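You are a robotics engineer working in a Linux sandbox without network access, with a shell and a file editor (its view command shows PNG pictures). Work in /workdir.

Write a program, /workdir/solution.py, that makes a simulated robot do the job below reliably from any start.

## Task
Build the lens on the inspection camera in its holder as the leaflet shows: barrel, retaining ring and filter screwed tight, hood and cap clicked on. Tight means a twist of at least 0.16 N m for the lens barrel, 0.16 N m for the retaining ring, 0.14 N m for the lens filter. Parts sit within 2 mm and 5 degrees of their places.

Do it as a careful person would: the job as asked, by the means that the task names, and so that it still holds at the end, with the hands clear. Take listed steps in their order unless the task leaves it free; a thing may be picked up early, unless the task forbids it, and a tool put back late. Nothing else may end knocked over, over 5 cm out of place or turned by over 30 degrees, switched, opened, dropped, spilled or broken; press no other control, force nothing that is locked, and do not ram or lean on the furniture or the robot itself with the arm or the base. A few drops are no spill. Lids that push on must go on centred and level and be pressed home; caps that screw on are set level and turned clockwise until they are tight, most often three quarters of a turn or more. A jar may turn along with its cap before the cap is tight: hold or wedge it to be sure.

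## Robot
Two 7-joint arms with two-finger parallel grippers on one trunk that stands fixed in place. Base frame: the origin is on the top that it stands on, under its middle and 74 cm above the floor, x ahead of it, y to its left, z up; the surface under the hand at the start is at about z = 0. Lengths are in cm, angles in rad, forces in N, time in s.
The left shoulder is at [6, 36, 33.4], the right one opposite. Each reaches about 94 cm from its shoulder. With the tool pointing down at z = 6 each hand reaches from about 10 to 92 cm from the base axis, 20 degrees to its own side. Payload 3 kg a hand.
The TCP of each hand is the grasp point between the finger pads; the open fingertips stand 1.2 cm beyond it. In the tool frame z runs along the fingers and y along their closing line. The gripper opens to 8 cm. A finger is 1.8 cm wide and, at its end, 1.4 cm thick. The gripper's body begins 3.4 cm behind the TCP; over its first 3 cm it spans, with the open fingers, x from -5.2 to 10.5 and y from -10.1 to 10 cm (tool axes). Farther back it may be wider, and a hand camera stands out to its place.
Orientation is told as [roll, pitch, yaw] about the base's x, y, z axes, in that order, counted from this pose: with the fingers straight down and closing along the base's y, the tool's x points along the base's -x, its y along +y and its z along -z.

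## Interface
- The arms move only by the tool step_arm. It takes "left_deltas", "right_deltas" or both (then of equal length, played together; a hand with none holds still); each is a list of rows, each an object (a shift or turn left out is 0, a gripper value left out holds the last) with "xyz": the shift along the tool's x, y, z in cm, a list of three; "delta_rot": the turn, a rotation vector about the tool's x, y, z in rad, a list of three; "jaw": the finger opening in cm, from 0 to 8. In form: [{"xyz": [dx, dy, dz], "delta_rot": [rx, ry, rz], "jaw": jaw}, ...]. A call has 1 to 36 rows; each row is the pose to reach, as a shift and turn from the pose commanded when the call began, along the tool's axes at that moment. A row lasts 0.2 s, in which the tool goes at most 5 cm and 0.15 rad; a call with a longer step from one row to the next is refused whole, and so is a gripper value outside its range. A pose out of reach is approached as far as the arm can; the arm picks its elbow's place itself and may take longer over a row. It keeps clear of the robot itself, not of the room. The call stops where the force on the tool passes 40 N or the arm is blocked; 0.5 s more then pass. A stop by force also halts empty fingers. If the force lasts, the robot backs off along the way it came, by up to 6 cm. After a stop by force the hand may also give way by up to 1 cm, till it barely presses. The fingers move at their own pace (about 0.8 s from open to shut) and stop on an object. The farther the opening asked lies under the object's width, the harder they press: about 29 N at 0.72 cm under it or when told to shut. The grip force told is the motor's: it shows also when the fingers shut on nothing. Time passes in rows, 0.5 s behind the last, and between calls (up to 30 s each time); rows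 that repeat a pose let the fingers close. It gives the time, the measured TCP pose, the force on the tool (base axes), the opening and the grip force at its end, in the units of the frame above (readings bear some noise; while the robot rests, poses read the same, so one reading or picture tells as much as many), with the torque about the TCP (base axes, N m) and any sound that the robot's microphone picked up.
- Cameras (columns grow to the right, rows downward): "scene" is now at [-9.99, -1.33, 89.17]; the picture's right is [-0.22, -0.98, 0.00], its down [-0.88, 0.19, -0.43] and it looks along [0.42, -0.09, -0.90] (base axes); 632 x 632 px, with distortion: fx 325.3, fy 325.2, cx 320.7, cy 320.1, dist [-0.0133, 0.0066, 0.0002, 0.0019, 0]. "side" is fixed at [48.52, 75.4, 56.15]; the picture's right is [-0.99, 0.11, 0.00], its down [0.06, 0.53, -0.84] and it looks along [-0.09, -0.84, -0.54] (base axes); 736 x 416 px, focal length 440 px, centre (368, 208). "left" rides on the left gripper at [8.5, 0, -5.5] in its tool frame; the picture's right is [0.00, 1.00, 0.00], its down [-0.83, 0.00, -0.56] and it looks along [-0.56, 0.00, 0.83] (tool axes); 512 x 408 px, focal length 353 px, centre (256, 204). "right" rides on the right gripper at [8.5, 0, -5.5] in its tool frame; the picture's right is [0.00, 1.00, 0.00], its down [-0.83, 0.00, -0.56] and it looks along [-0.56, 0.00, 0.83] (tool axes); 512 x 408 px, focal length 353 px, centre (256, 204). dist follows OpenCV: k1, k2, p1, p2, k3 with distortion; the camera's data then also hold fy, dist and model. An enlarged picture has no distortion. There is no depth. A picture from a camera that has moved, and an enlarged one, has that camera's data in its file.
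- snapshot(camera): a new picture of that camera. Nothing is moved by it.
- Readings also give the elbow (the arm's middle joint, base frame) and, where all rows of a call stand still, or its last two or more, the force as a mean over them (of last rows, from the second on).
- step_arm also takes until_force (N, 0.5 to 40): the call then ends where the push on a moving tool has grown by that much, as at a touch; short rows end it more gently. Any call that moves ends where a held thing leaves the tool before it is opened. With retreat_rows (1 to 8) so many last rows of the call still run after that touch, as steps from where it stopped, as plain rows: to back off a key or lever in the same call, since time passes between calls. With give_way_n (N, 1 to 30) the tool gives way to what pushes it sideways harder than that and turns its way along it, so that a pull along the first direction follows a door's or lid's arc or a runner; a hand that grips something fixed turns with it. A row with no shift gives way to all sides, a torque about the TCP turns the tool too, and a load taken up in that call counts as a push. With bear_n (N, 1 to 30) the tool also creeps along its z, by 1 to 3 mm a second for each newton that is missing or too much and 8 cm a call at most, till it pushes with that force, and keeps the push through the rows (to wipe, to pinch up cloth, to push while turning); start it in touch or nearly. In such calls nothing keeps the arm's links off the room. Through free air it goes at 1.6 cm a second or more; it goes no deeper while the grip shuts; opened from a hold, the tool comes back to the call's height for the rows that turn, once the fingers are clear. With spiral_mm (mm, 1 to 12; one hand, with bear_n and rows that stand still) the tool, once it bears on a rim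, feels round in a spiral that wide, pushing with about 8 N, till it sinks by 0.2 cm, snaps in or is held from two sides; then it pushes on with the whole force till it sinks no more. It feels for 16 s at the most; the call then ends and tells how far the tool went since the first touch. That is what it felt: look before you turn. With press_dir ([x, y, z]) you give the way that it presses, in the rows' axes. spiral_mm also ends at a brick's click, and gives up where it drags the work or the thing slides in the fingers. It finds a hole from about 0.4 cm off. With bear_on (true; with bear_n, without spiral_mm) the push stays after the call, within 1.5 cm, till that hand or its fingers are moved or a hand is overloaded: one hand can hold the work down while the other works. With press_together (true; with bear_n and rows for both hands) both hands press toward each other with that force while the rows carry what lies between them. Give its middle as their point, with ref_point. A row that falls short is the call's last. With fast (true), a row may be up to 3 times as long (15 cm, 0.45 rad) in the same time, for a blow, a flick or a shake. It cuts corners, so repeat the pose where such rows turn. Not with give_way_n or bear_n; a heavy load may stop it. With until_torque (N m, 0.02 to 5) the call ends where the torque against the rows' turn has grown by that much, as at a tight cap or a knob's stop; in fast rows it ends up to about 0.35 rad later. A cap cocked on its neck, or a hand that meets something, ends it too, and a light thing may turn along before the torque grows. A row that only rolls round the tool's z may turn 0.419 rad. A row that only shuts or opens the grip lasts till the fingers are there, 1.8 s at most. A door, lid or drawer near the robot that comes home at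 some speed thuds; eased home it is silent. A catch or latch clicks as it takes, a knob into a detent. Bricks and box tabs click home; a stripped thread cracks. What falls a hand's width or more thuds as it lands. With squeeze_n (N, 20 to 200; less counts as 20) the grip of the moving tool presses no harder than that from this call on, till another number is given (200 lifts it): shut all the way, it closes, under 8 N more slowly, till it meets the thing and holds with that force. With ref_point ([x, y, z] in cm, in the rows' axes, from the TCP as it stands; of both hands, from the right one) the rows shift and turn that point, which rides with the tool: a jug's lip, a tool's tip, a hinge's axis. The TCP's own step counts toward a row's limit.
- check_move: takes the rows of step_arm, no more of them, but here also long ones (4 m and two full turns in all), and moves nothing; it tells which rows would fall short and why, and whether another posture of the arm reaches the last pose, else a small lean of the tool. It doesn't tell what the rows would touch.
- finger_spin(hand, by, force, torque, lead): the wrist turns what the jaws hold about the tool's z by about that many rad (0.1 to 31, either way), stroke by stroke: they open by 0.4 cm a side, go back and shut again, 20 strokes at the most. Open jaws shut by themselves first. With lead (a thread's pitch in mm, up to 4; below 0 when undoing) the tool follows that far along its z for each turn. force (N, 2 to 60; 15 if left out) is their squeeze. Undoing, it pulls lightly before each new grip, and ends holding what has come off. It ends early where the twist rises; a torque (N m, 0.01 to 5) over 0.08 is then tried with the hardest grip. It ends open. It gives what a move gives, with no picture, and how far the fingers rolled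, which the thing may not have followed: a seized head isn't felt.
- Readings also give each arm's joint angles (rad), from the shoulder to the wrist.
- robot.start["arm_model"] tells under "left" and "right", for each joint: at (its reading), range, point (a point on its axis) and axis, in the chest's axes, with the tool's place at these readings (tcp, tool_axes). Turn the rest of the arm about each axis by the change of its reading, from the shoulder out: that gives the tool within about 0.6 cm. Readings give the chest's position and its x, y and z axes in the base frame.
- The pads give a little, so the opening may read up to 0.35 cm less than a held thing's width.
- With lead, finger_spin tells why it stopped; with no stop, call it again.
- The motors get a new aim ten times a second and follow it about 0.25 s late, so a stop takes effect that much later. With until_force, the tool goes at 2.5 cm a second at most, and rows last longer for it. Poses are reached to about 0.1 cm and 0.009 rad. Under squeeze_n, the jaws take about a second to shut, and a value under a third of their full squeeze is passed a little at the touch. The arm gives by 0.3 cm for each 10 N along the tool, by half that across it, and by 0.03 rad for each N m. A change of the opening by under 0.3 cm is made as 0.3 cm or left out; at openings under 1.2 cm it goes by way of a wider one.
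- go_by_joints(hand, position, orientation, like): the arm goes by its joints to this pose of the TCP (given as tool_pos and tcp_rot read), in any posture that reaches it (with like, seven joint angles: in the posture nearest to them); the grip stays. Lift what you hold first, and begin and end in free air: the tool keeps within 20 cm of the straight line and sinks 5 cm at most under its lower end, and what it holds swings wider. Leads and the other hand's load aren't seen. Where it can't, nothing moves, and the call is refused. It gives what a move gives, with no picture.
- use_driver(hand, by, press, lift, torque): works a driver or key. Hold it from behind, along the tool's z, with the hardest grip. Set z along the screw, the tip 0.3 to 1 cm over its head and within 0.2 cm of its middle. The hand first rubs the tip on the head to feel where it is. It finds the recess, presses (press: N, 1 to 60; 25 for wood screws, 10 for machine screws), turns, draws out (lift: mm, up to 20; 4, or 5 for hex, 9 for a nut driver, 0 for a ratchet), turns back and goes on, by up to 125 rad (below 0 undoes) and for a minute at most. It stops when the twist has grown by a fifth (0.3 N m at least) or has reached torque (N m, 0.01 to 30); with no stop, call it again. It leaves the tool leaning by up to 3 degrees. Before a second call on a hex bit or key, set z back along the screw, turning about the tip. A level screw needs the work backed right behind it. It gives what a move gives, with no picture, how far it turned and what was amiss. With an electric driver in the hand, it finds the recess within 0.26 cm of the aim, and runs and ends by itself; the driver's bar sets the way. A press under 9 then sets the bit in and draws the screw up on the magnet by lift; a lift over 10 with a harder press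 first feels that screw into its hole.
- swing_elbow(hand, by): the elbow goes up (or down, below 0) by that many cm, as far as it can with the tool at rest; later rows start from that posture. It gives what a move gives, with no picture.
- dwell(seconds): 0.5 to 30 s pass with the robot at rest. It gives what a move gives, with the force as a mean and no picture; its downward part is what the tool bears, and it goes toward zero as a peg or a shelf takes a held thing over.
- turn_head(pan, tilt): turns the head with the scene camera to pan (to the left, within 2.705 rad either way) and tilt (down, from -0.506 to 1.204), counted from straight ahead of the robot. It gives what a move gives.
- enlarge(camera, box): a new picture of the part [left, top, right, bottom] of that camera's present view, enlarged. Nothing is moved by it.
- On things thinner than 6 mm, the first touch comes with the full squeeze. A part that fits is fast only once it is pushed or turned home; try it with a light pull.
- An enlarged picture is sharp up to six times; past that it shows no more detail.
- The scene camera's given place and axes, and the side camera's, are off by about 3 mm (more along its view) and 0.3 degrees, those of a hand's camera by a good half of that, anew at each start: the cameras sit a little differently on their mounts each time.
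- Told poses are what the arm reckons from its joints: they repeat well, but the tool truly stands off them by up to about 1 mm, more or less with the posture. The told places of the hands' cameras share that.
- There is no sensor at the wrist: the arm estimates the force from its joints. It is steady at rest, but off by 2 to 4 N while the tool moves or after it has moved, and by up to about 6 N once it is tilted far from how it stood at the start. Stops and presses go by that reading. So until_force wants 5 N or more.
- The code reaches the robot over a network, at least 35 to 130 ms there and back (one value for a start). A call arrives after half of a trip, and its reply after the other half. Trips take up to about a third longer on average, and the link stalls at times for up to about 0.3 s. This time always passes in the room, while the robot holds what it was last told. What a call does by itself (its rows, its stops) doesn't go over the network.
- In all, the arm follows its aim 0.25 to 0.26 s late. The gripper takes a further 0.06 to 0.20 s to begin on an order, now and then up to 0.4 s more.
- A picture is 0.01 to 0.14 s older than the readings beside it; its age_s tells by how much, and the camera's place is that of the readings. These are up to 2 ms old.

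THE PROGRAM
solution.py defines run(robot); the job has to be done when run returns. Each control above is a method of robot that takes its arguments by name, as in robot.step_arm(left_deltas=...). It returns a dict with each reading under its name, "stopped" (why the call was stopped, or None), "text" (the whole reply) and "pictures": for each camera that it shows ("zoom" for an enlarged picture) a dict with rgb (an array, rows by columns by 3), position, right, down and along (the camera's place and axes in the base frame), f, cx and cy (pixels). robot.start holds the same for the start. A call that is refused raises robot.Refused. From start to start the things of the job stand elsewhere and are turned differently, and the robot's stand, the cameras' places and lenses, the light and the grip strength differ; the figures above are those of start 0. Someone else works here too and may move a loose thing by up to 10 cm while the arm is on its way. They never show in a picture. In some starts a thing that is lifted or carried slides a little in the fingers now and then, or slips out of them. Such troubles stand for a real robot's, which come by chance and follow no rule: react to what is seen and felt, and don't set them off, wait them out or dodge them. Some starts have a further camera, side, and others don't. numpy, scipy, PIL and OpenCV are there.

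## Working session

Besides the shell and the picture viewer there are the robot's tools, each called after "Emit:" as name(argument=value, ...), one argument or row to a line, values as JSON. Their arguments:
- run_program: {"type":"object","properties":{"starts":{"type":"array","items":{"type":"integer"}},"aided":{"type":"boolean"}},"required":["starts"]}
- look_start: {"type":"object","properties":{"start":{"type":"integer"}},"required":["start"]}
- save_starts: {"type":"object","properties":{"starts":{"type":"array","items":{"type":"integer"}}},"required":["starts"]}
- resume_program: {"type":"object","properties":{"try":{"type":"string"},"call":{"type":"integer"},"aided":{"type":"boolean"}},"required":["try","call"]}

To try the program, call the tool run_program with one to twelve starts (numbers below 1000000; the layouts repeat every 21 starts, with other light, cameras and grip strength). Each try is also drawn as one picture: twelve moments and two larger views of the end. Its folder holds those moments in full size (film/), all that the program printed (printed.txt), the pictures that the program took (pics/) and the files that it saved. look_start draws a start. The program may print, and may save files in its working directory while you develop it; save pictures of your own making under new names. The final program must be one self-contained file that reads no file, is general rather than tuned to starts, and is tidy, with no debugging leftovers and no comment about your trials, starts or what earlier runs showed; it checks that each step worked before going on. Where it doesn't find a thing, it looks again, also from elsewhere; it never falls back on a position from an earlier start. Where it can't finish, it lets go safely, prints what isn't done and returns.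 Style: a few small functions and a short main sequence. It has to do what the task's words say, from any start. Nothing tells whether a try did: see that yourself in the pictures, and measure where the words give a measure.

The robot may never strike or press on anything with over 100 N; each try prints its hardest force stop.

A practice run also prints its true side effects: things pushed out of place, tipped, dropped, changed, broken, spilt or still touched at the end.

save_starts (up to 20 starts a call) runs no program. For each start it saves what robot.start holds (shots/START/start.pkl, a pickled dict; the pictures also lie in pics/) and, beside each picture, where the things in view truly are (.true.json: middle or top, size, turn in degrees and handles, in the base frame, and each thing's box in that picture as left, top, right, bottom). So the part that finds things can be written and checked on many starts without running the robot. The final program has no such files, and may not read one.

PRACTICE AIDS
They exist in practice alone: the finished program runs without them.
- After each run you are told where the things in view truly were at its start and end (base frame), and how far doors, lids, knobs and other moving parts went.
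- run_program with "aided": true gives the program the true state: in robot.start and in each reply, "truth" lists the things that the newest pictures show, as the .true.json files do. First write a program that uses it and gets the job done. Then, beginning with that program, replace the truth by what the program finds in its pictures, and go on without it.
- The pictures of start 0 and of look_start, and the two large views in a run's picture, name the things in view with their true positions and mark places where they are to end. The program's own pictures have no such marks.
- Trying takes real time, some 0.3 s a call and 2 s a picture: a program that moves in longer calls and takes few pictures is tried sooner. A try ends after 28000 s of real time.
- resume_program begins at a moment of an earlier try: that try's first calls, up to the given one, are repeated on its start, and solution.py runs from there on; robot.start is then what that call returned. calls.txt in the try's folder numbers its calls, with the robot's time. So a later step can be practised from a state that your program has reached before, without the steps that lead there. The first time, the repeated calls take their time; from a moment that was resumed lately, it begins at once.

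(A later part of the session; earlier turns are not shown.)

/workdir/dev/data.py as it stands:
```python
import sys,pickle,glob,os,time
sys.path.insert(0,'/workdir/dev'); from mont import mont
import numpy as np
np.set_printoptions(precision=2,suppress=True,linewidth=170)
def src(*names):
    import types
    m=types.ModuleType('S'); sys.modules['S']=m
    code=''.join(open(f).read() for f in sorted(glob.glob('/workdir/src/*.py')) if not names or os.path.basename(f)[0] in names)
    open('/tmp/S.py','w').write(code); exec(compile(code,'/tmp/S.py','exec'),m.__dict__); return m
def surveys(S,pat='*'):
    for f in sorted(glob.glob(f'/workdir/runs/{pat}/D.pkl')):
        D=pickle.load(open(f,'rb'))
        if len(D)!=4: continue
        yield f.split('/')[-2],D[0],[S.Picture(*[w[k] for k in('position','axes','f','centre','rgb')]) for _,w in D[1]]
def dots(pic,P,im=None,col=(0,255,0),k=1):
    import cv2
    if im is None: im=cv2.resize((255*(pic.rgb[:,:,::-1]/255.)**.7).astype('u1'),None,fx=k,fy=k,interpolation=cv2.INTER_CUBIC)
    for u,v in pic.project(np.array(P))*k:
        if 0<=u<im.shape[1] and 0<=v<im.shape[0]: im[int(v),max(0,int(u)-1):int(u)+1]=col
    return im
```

```bash
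cd /workdir && ls runs | tail -8 && ls runs/038_start22 | head -40 && wc -l runs/038_start22/calls.txt && head -5 runs/038_start22/calls.txt && cat runs/038_start22/printed.txt | cut -c1-260 | head -230
```

```text
031_start0
032_start0
033_start0
034_start0
035_start0
036_start0
037_start22
038_start22
calls.txt
film
film.png
notes.pkl
pics
printed.txt
solution.py
state_10.pkl
state_11.pkl
state_12.pkl
state_4.pkl
state_5.pkl
state_6.pkl
state_7.pkl
state_8.pkl
state_9.pkl
state_end.pkl
1658 runs/038_start22/calls.txt
1 0.1 s check_move
2 1.5 s go_by_joints
3 1.6 s check_move
4 3.5 s go_by_joints
5 3.7 s check_move
take aperture stop right twist -0.61 z [ 0.  0. -1.] jaw 4.8 awkward 0.0 [18.42 11.17  1.8 ]
  [0] inspect aperture stop 0.59 [ 0.06 -0.16 -0.  ] | true [18.5, 10.9] [0.0, 1.3] 0 seen [18.49 11.  ] -0.0
  [1] inspect aperture stop 0.0 [0. 0. 0.] | true [12.9, 10.1] [0.0, 1.3] 0 seen [18.49 11.  ] -0.0
TROUBLE 288 the aperture stop is not where it was
located 46 [] [('aperture stop', array([12.95, 10.08,  0.65]), array([ 0., -0.,  1.]), np.float64(0.52)), ('lens barrel', array([  8.13, -21.85,   2.24]), array([ 0.65, -0.75, -0.04]), np.float64(0.37))]
take aperture stop left twist -0.44 z [ 0.  0. -1.] jaw 4.8 awkward 0.0 [12.95 10.08  1.8 ]
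  [2] inspect aperture stop 0.59 [ 0.03 -0.05 -0.  ] | true [12.9, 10.1] [0.0, 1.3] 0 seen [12.98 10.03] -0.0
  [3] inspect aperture stop 0.63 [-0.03 -0.03 -0.  ] | true [12.9, 10.1] [0.0, 1.3] 0 seen [12.95 10.01] -0.0
  down [ 0.11 -0.06 -0.1 ]
  gap 3.32 26.1
  refused [25.28  1.74  8.41] [ 0.83  0.22  0.45  2.63  1.72 -0.1  -2.1 ]
  [4] held aperture stop 0.65 [-0.05 -0.01  0.01] [0.2  0.17 0.  ] | free 0.66 [-0.03 -0.02  0.  ] [-0.34  0.28  0.  ] gap 3.32 | true [31.8, 2.3] [9.7, 11.0] 0 seen [31.77  2.27] 9.73
  [5] top second lens cell 0.82 [ 0.    0.03 -0.  ] | true [30.8, 7.2] [6.6, 8.2] 0 seen [30.83  7.2 ] 6.6
  lowered [ 0.03 -0.02 -0.01] False [-0.5 -0.2  3.3] gap 3.32
  [6] seat aperture stop 0.69 [ 0.01  0.01 -0.01] [-0.21  0.57] aside 0.02 | true [30.8, 7.2] [7.8, 9.1] 0 seen [30.84  7.19] 7.79
STATE 4 call 418 clock 429.7
take third lens cell left twist 0.1 z [ 0.  0. -1.] jaw 4.8 awkward 0.0 [45.1  24.87  1.8 ]
  [7] inspect third lens cell 0.73 [ 0.06 -0.08 -0.  ] | true [45.1, 24.8] [0.0, 1.4] 0 seen [45.16 24.79] -0.0
  [8] inspect third lens cell 0.63 [ 0.06 -0.02 -0.  ] | true [45.1, 24.8] [0.0, 1.4] 0 seen [45.22 24.77] -0.0
  down [ 0.08  0.03 -0.05]
  gap 3.28 25.6
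  [9] held third lens cell 0.76 [ 0.15 -0.02 -0.01] [-0.14  0.13  0.  ] | free 0.84 [ 0.11 -0.02  0.02] [ 0.57 -0.22  0.  ] gap 3.28 | true [34.0, 3.5] [10.6, 12.0] 0 seen [34.01  3.43] 10.59
  [10] top aperture stop 0.56 [ 0.02  0.05 -0.  ] | true [30.8, 7.2] [7.8, 9.1] 0 seen [30.85  7.22] 7.8
   ! 442 step_arm stopped in row 6 (left hand): touch
  lowered [0.01 0.05 0.02] True [ 0.3  0.  -0.1] gap 3.28
  [11] seat third lens cell 0.82 [ 0.14 -0.01  0.02] [-0.28  0.12] aside 0.12 | true [30.9, 7.2] [8.7, 10.1] 0 seen [30.96  7.16] 8.72
STATE 5 call 445 clock 453.4
take long spacer left twist 0.02 z [ 0.  0. -1.] jaw 4.8 awkward 0.0 [38.68 41.24  2.6 ]
  [12] inspect long spacer 0.61 [ 0.04 -0.07  0.  ] | true [38.7, 41.2] [0.8, 2.6] 0 seen [38.72 41.16] 0.8
  [13] inspect long spacer 0.56 [ 0.03 -0.    0.  ] | true [38.7, 41.2] [0.8, 2.6] 0 seen [38.75 41.16] 0.8
  down [-0.03  0.01  0.01]
  gap 3.26 25.4
  [14] held long spacer 0.61 [ 0.03  0.   -0.04] [ 0.25 -0.5   0.  ] | free 0.56 [-0.08  0.    0.28] [-5.47 -0.33  0.23] gap 3.26 | true [34.1, 3.4] [11.5, 13.3] 0 seen [34.13  3.33] 11.52
  [15] top third lens cell 0.75 [ 0.12 -0.03 -0.  ] | true [30.9, 7.2] [8.7, 10.1] 0 seen [30.95  7.15] 8.7
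   ! 468 step_arm stopped in row 6 (left hand): touch
  lowered [ 0.02 -0.02  0.02] True [1.1 0.4 0.9] gap 3.26
  [16] seat long spacer 0.67 [0.08 0.06 0.05] [ 0.63 -0.25] aside 0.12 | true [30.9, 7.2] [9.7, 11.5] 0 seen [30.92  7.23] 9.75
STATE 6 call 471 clock 477.2
take front lens cell left twist -0.47 z [ 0.  0. -1.] jaw 4.8 awkward 0.0 [12.21 15.74  1.8 ]
  [17] inspect front lens cell 0.76 [ 0.08 -0.1  -0.  ] | true [12.2, 15.7] [0.0, 1.6] 0 seen [12.29 15.64] -0.0
  [18] inspect front lens cell 0.63 [-0.01  0.09 -0.  ] | true [12.2, 15.7] [0.0, 1.6] 0 seen [12.28 15.72] -0.0
  down [ 0.01 -0.01 -0.01]
  gap 3.32 26.1
  refused [22.95  3.79 12.22] [ 0.49  0.03  0.87  2.75  1.84 -0.09 -2.1 ]
  refused [20.13 -3.02 15.44] [ 0.88 -0.08  0.43  2.77  0.92  0.23 -1.05]
  [19] held front lens cell 0.77 [-0.05  0.   -0.03] [-0.3  -0.32  0.  ] | free 0.78 [-0.03  0.   -0.04] [-0.41 -0.34  0.  ] gap 3.32 | true [34.2, 3.4] [13.1, 14.7] 0 seen [34.19  3.36] 13.14
  [20] top long spacer 0.6 [ 0.13 -0.02  0.  ] | true [30.9, 7.2] [9.7, 11.5] 0 seen [30.96  7.16] 9.7
  lowered [ 0.07 -0.   -0.03] False [-0.6  0.6  3.8] gap 3.32
  [21] seat front lens cell 0.81 [0.1  0.01 0.02] [ 0.58 -0.4 ] aside 0.1 | true [31.0, 7.2] [11.1, 12.7] 0 seen [30.93  7.18] 11.12
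STATE 7 call 508 clock 522.2
take lens barrel left twist 0.28 z [-0.3  -0.09 -0.95] jaw 6.18 awkward 9.5 [  6.89 -20.22   2.78]
  [22] inspect lens barrel 0.5 [-0.08 -0.44 -0.01] | true [8.2, -22.1] [-0.8, 5.3] 93 seen [  8.17 -22.18] 2.42
  [23] inspect lens barrel 0.52 [0.04 0.03 0.05] | true [8.2, -22.1] [-0.8, 5.3] 93 seen [  8.21 -22.15] 2.46
  down [-0.    0.01  0.  ]
  gap 4.64 22.2
  [24] held lens barrel 0.09 [-0.    0.03  0.01] [ 0.03  0.32 -0.29] | free 0.26 [-0.26  0.01 -0.45] [ 2.69  0.15 22.72] gap 4.6 | true [7.9, -22.0] [-0.1, 7.6] 112 seen [  7.85 -22.42] 4.46
   ! 531 go_by_joints stopped (left hand): the held thing left the tool; the commanded pose is now the measured one
TROUBLE 531 the left arm was stopped: stopped (left hand): the held thing left the tool; the commanded pose is now the measured one
located 45 [] [('lens barrel', array([ 11.52, -19.43,   2.24]), array([-0.16, -0.99, -0.05]), np.float64(0.62))]
  refused [ 12.11 -15.83   9.63] [ 1.01  0.64  0.57  1.88  2.6  -0.5  -2.98]
  refused [ 12.11 -15.83   9.63] [ 1.01  0.64  0.57  1.88  2.6  -0.5  -2.98]
  refused [ 12.11 -15.83   9.63] [ 1.01  0.64  0.57  1.88  2.6  -0.5  -2.98]
  refused [ 12.11 -15.83   9.63] [ 1.01  0.64  0.57  1.88  2.6  -0.5  -2.98]
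  refused [ 12.11 -15.83   9.63] [ 1.01  0.64  0.57  1.88  2.6  -0.5  -2.98]
take lens barrel right twist 3.0 z [ 0.  0. -1.] jaw 6.18 awkward 6.5 [ 11.86 -17.36   2.34]
  [25] inspect lens barrel 0.55 [0.02 0.07 0.08] | true [11.6, -19.5] [-1.3, 5.7] 93 seen [ 11.56 -19.36] 2.51
  [26] inspect lens barrel 0.66 [ 0.04 -0.05 -0.01] | true [11.6, -19.5] [-1.3, 5.7] 93 seen [ 11.6  -19.41] 2.49
  down [-0.05 -0.03 -0.  ]
  gap 3.92 21.9
  [27] held lens barrel 0.22 [0.05 0.03 0.01] [ 0.02 -1.64 -0.08] | free 0.29 [-0.11 -0.04  0.17] [0.08 0.06 1.2 ] gap 3.92 | true [11.6, -19.4] [1.2, 8.2] 92 seen [ 11.54 -19.29] 4.99
put down 0.56 [ 0.03  0.01 -1.  ] [27.94 -8.71  3.32]
  [28] held lens barrel 0.29 [-0.02 -0.    0.02] [-0.01 -0.14 -0.11] | free 0.29 [-0.02 -0.01  0.02] [ 0.   -0.11  0.03] gap 3.92 | true [29.8, -8.1] [1.8, 8.6] 90 seen [29.98 -7.96] 5.2
  set [-0.01  0.08 -0.15]
take lens barrel right twist 0.5 z [-0.67 -0.23 -0.71] jaw 6.18 awkward 1.88 [31.94 -7.25  2.95]
  [29] inspect lens barrel 0.53 [-0.15 -0.1  -0.04] | true [29.8, -8.1] [-0.6, 6.5] 92 seen [29.83 -8.08] 3.18
  [30] inspect lens barrel 0.5 [-0.05 -0.01  0.03] | true [29.8, -8.1] [-0.6, 6.5] 92 seen [29.78 -8.1 ] 3.21
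  down [-0.02  0.02 -0.01]
  gap 3.94 22.0
  [31] held lens barrel 0.46 [-0.21 -0.03  0.11] [ 0.64  0.02 -0.69] | free 0.33 [-0.29  0.06  0.39] [ 0.64 -0.63 -0.67] gap 3.94 | true [29.9, -8.1] [2.0, 9.0] 92 seen [29.85 -8.05] 5.5
put down -0.52 [ 0.13  0.71 -0.69] [29.96 -8.1   6.92]
  [32] held lens barrel 0.42 [0.01 0.03 0.02] [-0.2  -0.23  0.22] | free 0.25 [-0.09 -0.01  0.53] [-1.02 -0.36  1.1 ] gap 3.94 | true [29.9, -8.1] [2.7, 11.0] 1 seen [30.   -7.92] 2.75
   ! 700 step_arm stopped in row 8 (right hand): touch
  set [0.09 0.01 0.04]
take lens barrel right twist 1.04 z [ 0.  0. -1.] jaw 6.18 awkward 0.0 [30.   -7.95  8.  ]
  [33] inspect lens barrel 0.51 [ 0.04 -0.18 -0.  ] | true [30.0, -8.2] [0.8, 9.0] 0 seen [30.04 -8.13] 0.8
  [34] inspect lens barrel 0.62 [ 0.03 -0.01 -0.  ] | true [30.0, -8.2] [0.8, 9.0] 0 seen [30.06 -8.14] 0.8
  down [-0.01  0.    0.02]
  gap 3.94 21.8
  [35] held lens barrel 0.62 [-0.05 -0.    0.04] [ 0.07 -0.2   0.  ] | free 0.62 [-0.05 -0.    0.04] [ 0.03 -0.2   0.  ] gap 3.94 | true [30.8, 12.3] [14.2, 22.4] 0 seen [30.81 12.4 ] 14.14
  [36] top front lens cell 0.73 [ 0.16 -0.04 -0.  ] | true [31.0, 7.2] [11.1, 12.7] 0 seen [30.98  7.24] 11.1
   ! 728 step_arm stopped in row 22 (right hand): touch
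  lowered [-0.08  0.02  0.31] True [-1.5  0.7  2.6] gap 3.94
  [37] seat lens barrel 0.68 [ 0.01  0.05 -0.03] [0.07 0.03] aside 0.03 | true [30.8, 7.2] [4.7, 12.9] 0 seen [30.84  7.33] 4.67
  spin 13.0 6 [-0.12  0.03 -0.17] [-1.4 -0.7]
   ! 735 finger_spin the twist at the wrist rose to the torque asked for
  spin 11.92 7 [-0.1   0.03 -0.23] [ 0.  -0.8]
STATE 8 call 735 clock 931.8
take iris ring left twist -0.06 z [ 0.  0. -1.] jaw 6.2 awkward 0.0 [ 28.98 -16.6    2.7 ]
  [38] inspect iris ring 0.57 [ 0.08 -0.07  0.  ] | true [29.0, -16.6] [0.8, 2.2] 0 seen [ 29.05 -16.67] 0.8
  [39] inspect iris ring 0.51 [-0.08  0.03  0.  ] | true [29.0, -16.6] [0.8, 2.2] 0 seen [ 28.97 -16.64] 0.8
  down [-0.02  0.07 -0.02]
  gap 4.62 25.5
  [40] held iris ring 0.56 [-0.07 -0.01 -0.  ] [1.73 0.34 0.03] | free 0.56 [-0.06 -0.01 -0.  ] [1.72 0.36 0.03] gap 4.6 | true [34.1, 3.4] [14.2, 15.6] 0 seen [34.14  3.33] 14.18
  [41] top lens barrel 0.59 [ 0.02  0.01 -0.  ] | true [30.8, 7.2] [4.4, 12.6] 0 seen [30.83  7.19] 4.4
  lowered [ 0.   -0.06  2.6 ] False [ 0.7 -0.8  0.1] gap 4.6
  [42] seat iris ring 0.66 [-0.04 -0.    0.05] [-0.6  0.7] aside 0.03 | true [30.7, 7.2] [5.3, 6.7] 0 seen [30.78  7.18] 5.35
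STATE 9 call 765 clock 966.7
take scale ring right twist 0.65 z [ 0.  0. -1.] jaw 6.1 awkward 0.0 [ 25.93 -40.43   1.7 ]
  [43] inspect scale ring 0.67 [0.11 0.04 0.  ] | true [26.0, -40.4] [0.0, 1.2] 0 seen [ 26.04 -40.39] 0.0
  [44] inspect scale ring 0.54 [ 0.04 -0.04  0.  ] | true [26.0, -40.4] [0.0, 1.2] 0 seen [ 26.08 -40.44] 0.0
  down [-0.01 -0.01  0.  ]
  gap 4.62 25.7
  [45] held scale ring 0.66 [ 0.06 -0.03  0.  ] [ 1.11 -0.21  0.01] | free 0.6 [-0.1   0.04  0.17] [ 1.16 -1.72  0.04] gap 4.62 | true [33.2, 11.6] [14.1, 15.4] 0 seen [33.25 11.62] 14.19
  [46] top lens barrel 0.67 [-0.02  0.01 -0.  ] | true [30.8, 7.2] [4.4, 12.6] 0 seen [30.79  7.27] 4.4
  lowered [0.03 0.02 1.3 ] False [-0.6 -0.8  4. ] gap 4.62
  [47] seat scale ring 0.72 [-0.03 -0.02  0.08] [-0.79 -1.44] aside 0.03 | true [30.8, 7.2] [6.7, 7.9] 0 seen [30.78  7.24] 6.78
STATE 10 call 800 clock 1010.1
take focus ring right twist 0.29 z [ 0.  0. -1.] jaw 6.22 awkward 0.0 [42.96  2.74  3.  ]
  [48] inspect focus ring 0.57 [0.1  0.07 0.  ] | true [43.0, 2.7] [0.0, 3.6] 0 seen [43.06  2.8 ] 0.0
  [49] inspect focus ring 0.51 [0.04 0.06 0.  ] | true [43.0, 2.7] [0.0, 3.6] 0 seen [43.1   2.86] 0.0
  down [ 0.03 -0.02 -0.03]
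  gap 4.66 21.9
  [50] held focus ring 0.68 [ 0.07  0.08 -0.02] [ 0.47 -0.16  0.  ] | free 0.62 [ 0.07  0.08 -0.02] [ 0.82 -0.57  0.01] gap 4.66 | true [33.2, 11.5] [14.2, 17.8] 0 seen [33.25 11.61] 14.24
  [51] top lens barrel 0.59 [-0.01  0.02 -0.  ] | true [30.8, 7.2] [4.4, 12.6] 0 seen [30.8   7.29] 4.4
  lowered [-0.01  0.08  0.05] False [-2.4 -0.3  6.8] gap 4.66
  [52] seat focus ring 0.74 [ 0.02 -0.04  0.06] [-0.13 -0.29] aside 0.05 | true [30.8, 7.2] [7.9, 11.5] 0 seen [30.84  7.23] 7.96
STATE 11 call 827 clock 1039.4
take retaining ring right twist 0.02 z [ 0.  0. -1.] jaw 6.18 awkward 0.0 [ 29.05 -27.     2.5 ]
  [53] inspect retaining ring 0.46 [ 0.09  0.01 -0.  ] | true [29.1, -27.0] [0.8, 2.8] 0 seen [ 29.13 -27.  ] 0.8
  [54] inspect retaining ring 0.37 [-0.02  0.04 -0.  ] | true [29.1, -27.0] [0.8, 2.8] 0 seen [ 29.11 -26.96] 0.8
  down [ 0.01  0.07 -0.03]
  gap 4.62 26.2
  refused [ 37.25 -13.03  10.35] [ 0.36  0.06  0.39  2.78  1.07  0.14 -0.95]
   ! 846 go_by_joints stopped (right hand): the held thing left the tool; the commanded pose is now the measured one
TROUBLE 846 the right arm was stopped: stopped (right hand): the held thing left the tool; the commanded pose is now the measured one
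located 41 [] [('retaining ring', array([ 36.24, -19.64,   1.8 ]), array([-0.,  0.,  1.]), np.float64(0.48))]
take retaining ring right twist 0.67 z [ 0.  0. -1.] jaw 6.18 awkward 0.0 [ 36.24 -19.64   2.5 ]
  [55] inspect retaining ring 0.39 [-0.01  0.15 -0.  ] | true [36.2, -19.6] [0.8, 2.8] 0 seen [ 36.22 -19.49] 0.8
  [56] inspect retaining ring 0.37 [ 0.01 -0.02 -0.  ] | true [36.2, -19.6] [0.8, 2.8] 0 seen [ 36.24 -19.51] 0.8
  down [-0.01  0.05 -0.02]
  gap 4.62 25.7
  [57] held retaining ring 0.52 [-0.05 -0.1   0.  ] [ 1.18 -0.15  0.01] | free 0.42 [-0.27 -0.01  0.29] [ 0.46 -1.71  0.03] gap 4.62 | true [30.8, 12.3] [14.1, 16.1] 0 seen [30.83 12.37] 14.21
  [58] top lens barrel 0.6 [ 0.03  0.   -0.  ] | true [30.8, 7.2] [4.4, 12.6] 0 seen [30.84  7.28] 4.4
   ! 962 step_arm stopped in row 10 (right hand): touch
  lowered [0.1  0.03 0.37] True [-0.2  0.8  2. ] gap 4.6
  [59] seat retaining ring 0.58 [ 0.    0.07 -0.01] [ 0.01 -1.03] aside 0.02 | true [30.8, 7.2] [12.0, 14.0] 0 seen [30.82  7.33] 11.99
  spin 13.0 6 [ 0.03  0.04 -0.24] [-0.2  1.1]
   ! 969 finger_spin the twist at the wrist rose to the torque asked for
  spin 11.92 7 [ 0.    0.06 -0.22] [ 0.  -0.5]
STATE 12 call 969 clock 1279.0
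take lens filter left twist -0.87 z [ 0.  0. -1.] jaw 6.18 awkward 0.0 [ 16.5  -24.04   1.45]
  [60] inspect lens filter 0.63 [ 0.05 -0.02  0.  ] | true [16.5, -24.0] [0.0, 1.4] 0 seen [ 16.54 -24.06] 0.0
  [61] inspect lens filter 0.62 [-0.04  0.05 -0.  ] | true [16.5, -24.0] [0.0, 1.4] 0 seen [ 16.5  -24.01] -0.0
  down [0.03 0.   0.  ]
  gap 4.6 21.7
  [62] held lens filter 0.23 [ 0.02 -0.01 -0.  ] [-0.03  0.26  0.  ] | free 0.69 [-0.06 -0.04  0.67] [-2.31  0.67  0.05] gap 4.53 | true [34.1, 3.4] [14.6, 16.0] 0 seen [34.14  3.41] 15.16
  [63] top retaining ring 0.58 [-0.02  0.02 -0.  ] | true [30.8, 7.2] [11.7, 13.7] 0 seen [30.81  7.19] 11.7
   ! 993 step_arm stopped in row 5 (left hand): the held thing left the tool; the commanded pose is now the measured one
TROUBLE 993 the left hand did not arrive: stopped in row 5 (left hand): the held thing left the tool; the commanded pose is now the measured one
located 33 [] [('lens filter', array([38.18, -5.17,  1.5 ]), array([ 0., -0.,  1.]), np.float64(0.59))]
take lens filter right twist 0.07 z [ 0.  0. -1.] jaw 6.18 awkward 3.5 [38.18 -5.17  2.95]
  [64] inspect lens filter 0.66 [ 0.1   0.02 -0.  ] | true [38.2, -5.2] [0.8, 2.2] 0 seen [38.29 -5.14] 0.8
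  [65] inspect lens filter 0.56 [-0.01  0.04  0.  ] | true [38.2, -5.2] [0.8, 2.2] 0 seen [38.28 -5.11] 0.8
  down [-0.   -0.    0.02]
  gap 3.96 26.5
TROUBLE 1085 the fingers missed the lens filter
located 36 [] [('lens filter', array([38.34, -5.26,  1.5 ]), array([0., 0., 1.]), np.float64(0.71))]
take lens filter right twist -0.64 z [ 0.  0. -1.] jaw 6.18 awkward 3.5 [38.34 -5.26  2.95]
  [66] inspect lens filter 0.64 [ 0.05  0.06 -0.  ] | true [38.4, -5.3] [0.8, 2.2] 0 seen [38.39 -5.2 ] 0.8
  [67] inspect lens filter 0.45 [-0.03  0.02 -0.  ] | true [38.4, -5.3] [0.8, 2.2] 0 seen [38.36 -5.18] 0.8
  down [-0.07 -0.01  0.  ]
  gap 3.96 25.3
TROUBLE 1184 the fingers missed the lens filter
located 35 [] [('lens filter', array([38.28, -5.18,  1.5 ]), array([0., 0., 1.]), np.float64(0.7))]
take lens filter left twist -1.19 z [ 0.  0. -1.] jaw 6.18 awkward 3.5 [38.28 -5.18  2.95]
  [68] inspect lens filter 0.67 [ 0.06 -0.07  0.  ] | true [38.3, -5.2] [0.8, 2.2] 0 seen [38.34 -5.25] 0.8
  [69] inspect lens filter 0.59 [ 0.01 -0.04 -0.  ] | true [38.3, -5.2] [0.8, 2.2] 0 seen [38.35 -5.29] 0.8
  down [ 0.03 -0.08  0.03]
  gap 3.85 25.9
TROUBLE 1282 the fingers missed the lens filter
located 30 [] [('lens filter', array([38.35, -5.16,  1.5 ]), array([ 0., -0.,  1.]), np.float64(0.62))]
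take lens filter right twist 0.06 z [ 0.  0. -1.] jaw 6.18 awkward 3.5 [38.35 -5.16  2.95]
  [70] inspect lens filter 0.64 [ 0.07  0.01 -0.  ] | true [38.4, -5.2] [0.8, 2.2] 0 seen [38.42 -5.14] 0.8
  [71] inspect lens filter 0.56 [0.   0.01 0.  ] | true [38.4, -5.2] [0.8, 2.2] 0 seen [38.43 -5.13] 0.8
  down [0.02 0.02 0.01]
  gap 3.96 21.4
TROUBLE 1374 the fingers missed the lens filter
located 32 [] [('lens filter', array([38.54, -5.25,  1.5 ]), array([0., 0., 1.]), np.float64(0.73))]
take lens filter right twist -1.34 z [ 0.  0. -1.] jaw 6.18 awkward 3.5 [38.54 -5.25  2.95]
  [72] inspect lens filter 0.66 [0.04 0.06 0.  ] | true [38.5, -5.3] [0.8, 2.2] 0 seen [38.57 -5.19] 0.8
  [73] inspect lens filter 0.54 [-0.02  0.02  0.  ] | true [38.5, -5.3] [0.8, 2.2] 0 seen [38.55 -5.17] 0.8
  down [-0.01  0.06  0.04]
  gap 3.87 21.7
TROUBLE 1470 the fingers missed the lens filter
located 31 [] [('lens filter', array([38.57, -5.25,  1.5 ]), array([0., 0., 1.]), np.float64(0.76))]
take lens filter left twist -0.32 z [ 0.  0. -1.] jaw 6.18 awkward 3.5 [38.57 -5.25  2.95]
  [74] inspect lens filter 0.62 [ 0.03 -0.05  0.  ] | true [38.6, -5.3] [0.8, 2.2] 0 seen [38.6 -5.3] 0.8
  [75] inspect lens filter 0.59 [-0.06 -0.07  0.  ] | true [38.6, -5.3] [0.8, 2.2] 0 seen [38.54 -5.37] 0.8
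  down [ 0.01 -0.    0.02]
  gap 3.96 21.7
TROUBLE 1563 the fingers missed the lens filter
located 29 [] [('lens filter', array([38.44, -5.23,  1.5 ]), array([ 0., -0.,  1.]), np.float64(0.62))]
take lens filter right twist -0.29 z [ 0.  0. -1.] jaw 6.18 awkward 3.5 [38.44 -5.23  2.95]
  [76] inspect lens filter 0.65 [ 0.11  0.05 -0.  ] | true [38.5, -5.3] [0.8, 2.2] 0 seen [38.55 -5.18] 0.8
  [77] inspect lens filter 0.46 [-0.01 -0.    0.  ] | true [38.5, -5.3] [0.8, 2.2] 0 seen [38.54 -5.18] 0.8
  down [-0.03 -0.01  0.05]
  gap 3.87 26.2
TROUBLE 1654 the fingers missed the lens filter
GAVE UP the fingers missed the lens filter
STATE end call 1654 clock 1782.6
END calls 1658 real 1865 cpu 378
```

```bash
cd /workdir && cp -r src old/src_v4 && cat dev/off.py dev/fake.py | head -170
```

```text
# whole job offline: kinematics + planning only
from lay import *
S=src(); S.note=lambda *a:None
import itertools
def patch(job,r,L):
    S.log=lambda *a:L.append(a)
    J=S.Job
    J.inspect=lambda s,arm,part,pose:pose
    J.examine=lambda s,arm:None
    J.find_entry=lambda s,arm:np.r_[arm.mount[:2],s.bench.lens_height()]
    J.look_at_seat=lambda s,arm,part:(part,True)
    S.Arm.holds=lambda s,p:True
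    def spin(s,**k):
        return {'fingers rolled':13,'stopped':'torque asked'}
    S.Arm.spin=spin
    oc=S.Job.__dict__.get('_click') or S.Job.click; S.Job._click=oc
    def click(s,arm,part): arm.snapped=True; return oc(s,arm,part)
    S.Job.click=click
    def locate(s): raise RuntimeError('locate')
    J.locate=locate
def play(n,r,job):
    L=[]; r.n=0; r.t=0; patch(job,r,L); t0=time.time(); msg=''
    try:
        while job.bench.loose(): job.persist(job.build_next)
        job.persist(job.park)
    except (S.Trouble,RuntimeError) as e: msg=f'FAIL {e} {job.bench.loose()[0].name if job.bench.loose() else ""}'
    takes=[a for a in L if a[0]=='take']
    print(n,msg or 'ok','calls',r.n,'sim',round(r.t),'cpu',round(time.time()-t0),'mount',job.bench.mount.foot[:2],'extra takes',[(a[1],round(float(a[10]),1)) for i,a in enumerate(takes) if any(b[1]==a[1] for b in takes[i+1:])],set(str(a[2]) for a in L if a[0]=='TROUBLE'),flush=True)
    return L
if __name__=='__main__':
    S.log=lambda *a:None
    for n,r,job in layouts(S,[int(v) for v in sys.argv[1:]]):
        L=play(n,r,job)
        if os.environ.get('V'):
            for a in L:
                if not a[0].startswith('  '): print('   ',*a)
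from data import *
from scipy.spatial.transform import Rotation
class Fake:
    """kinematic stand-in"""
    def __init__(s,n,S=None):
        s.start=pickle.load(open(f'/workdir/shots/{n}/start.pkl','rb')); s.S=S; s.R=dict(s.start); s.t=0
        if S: s.arms={k:S.Arm(s,k,s.R) for k in('left','right')}
    def set(s,name,p,R,j):
        s.R[name+'_tool_pos']=np.array(p); s.R[name+'_tcp_rot']=Rotation.from_matrix(R@s.S.tool_axes(0).T).as_euler('xyz'); s.R[name+'_joint angles']=np.array(j)
    def reply(s): return {**{k:v for k,v in s.R.items() if k.startswith(('left_','right_'))},'stopped':None,'text':''}
    def step_arm(s,**k):
        for name in('left','right'):
            if name+'_deltas' in k:
                a=s.arms[name]; p,R=a.pose(); j=a.read('joint angles')[None]
                for r in k[name+'_deltas']:
                    if 'jaw' in r: s.R[name+'_finger_gap']=r['jaw']
                    q=(p+R@r['xyz'],R@s.S.turn(r['delta_rot'])); j=a.solve(*q,j); s.t+=0.2
                    if np.isnan(j[0,0]): break
                    s.set(name,*q,j[0])
        s.t+=.5; s.n+=1
        return s.reply()
    n=0
    class Refused(Exception): pass
    def check_move(s,**k): return {'text':''}
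    def go_by_joints(s,hand,position,orientation,like):
        s.t+=1+abs(np.array(like)-s.R[hand+'_joint angles']).max()*1.25; s.n+=1
        s.R[hand+'_joint angles']=np.array(like); s.R[hand+'_tool_pos']=np.array(position); s.R[hand+'_tcp_rot']=np.array(orientation); return s.reply()
```

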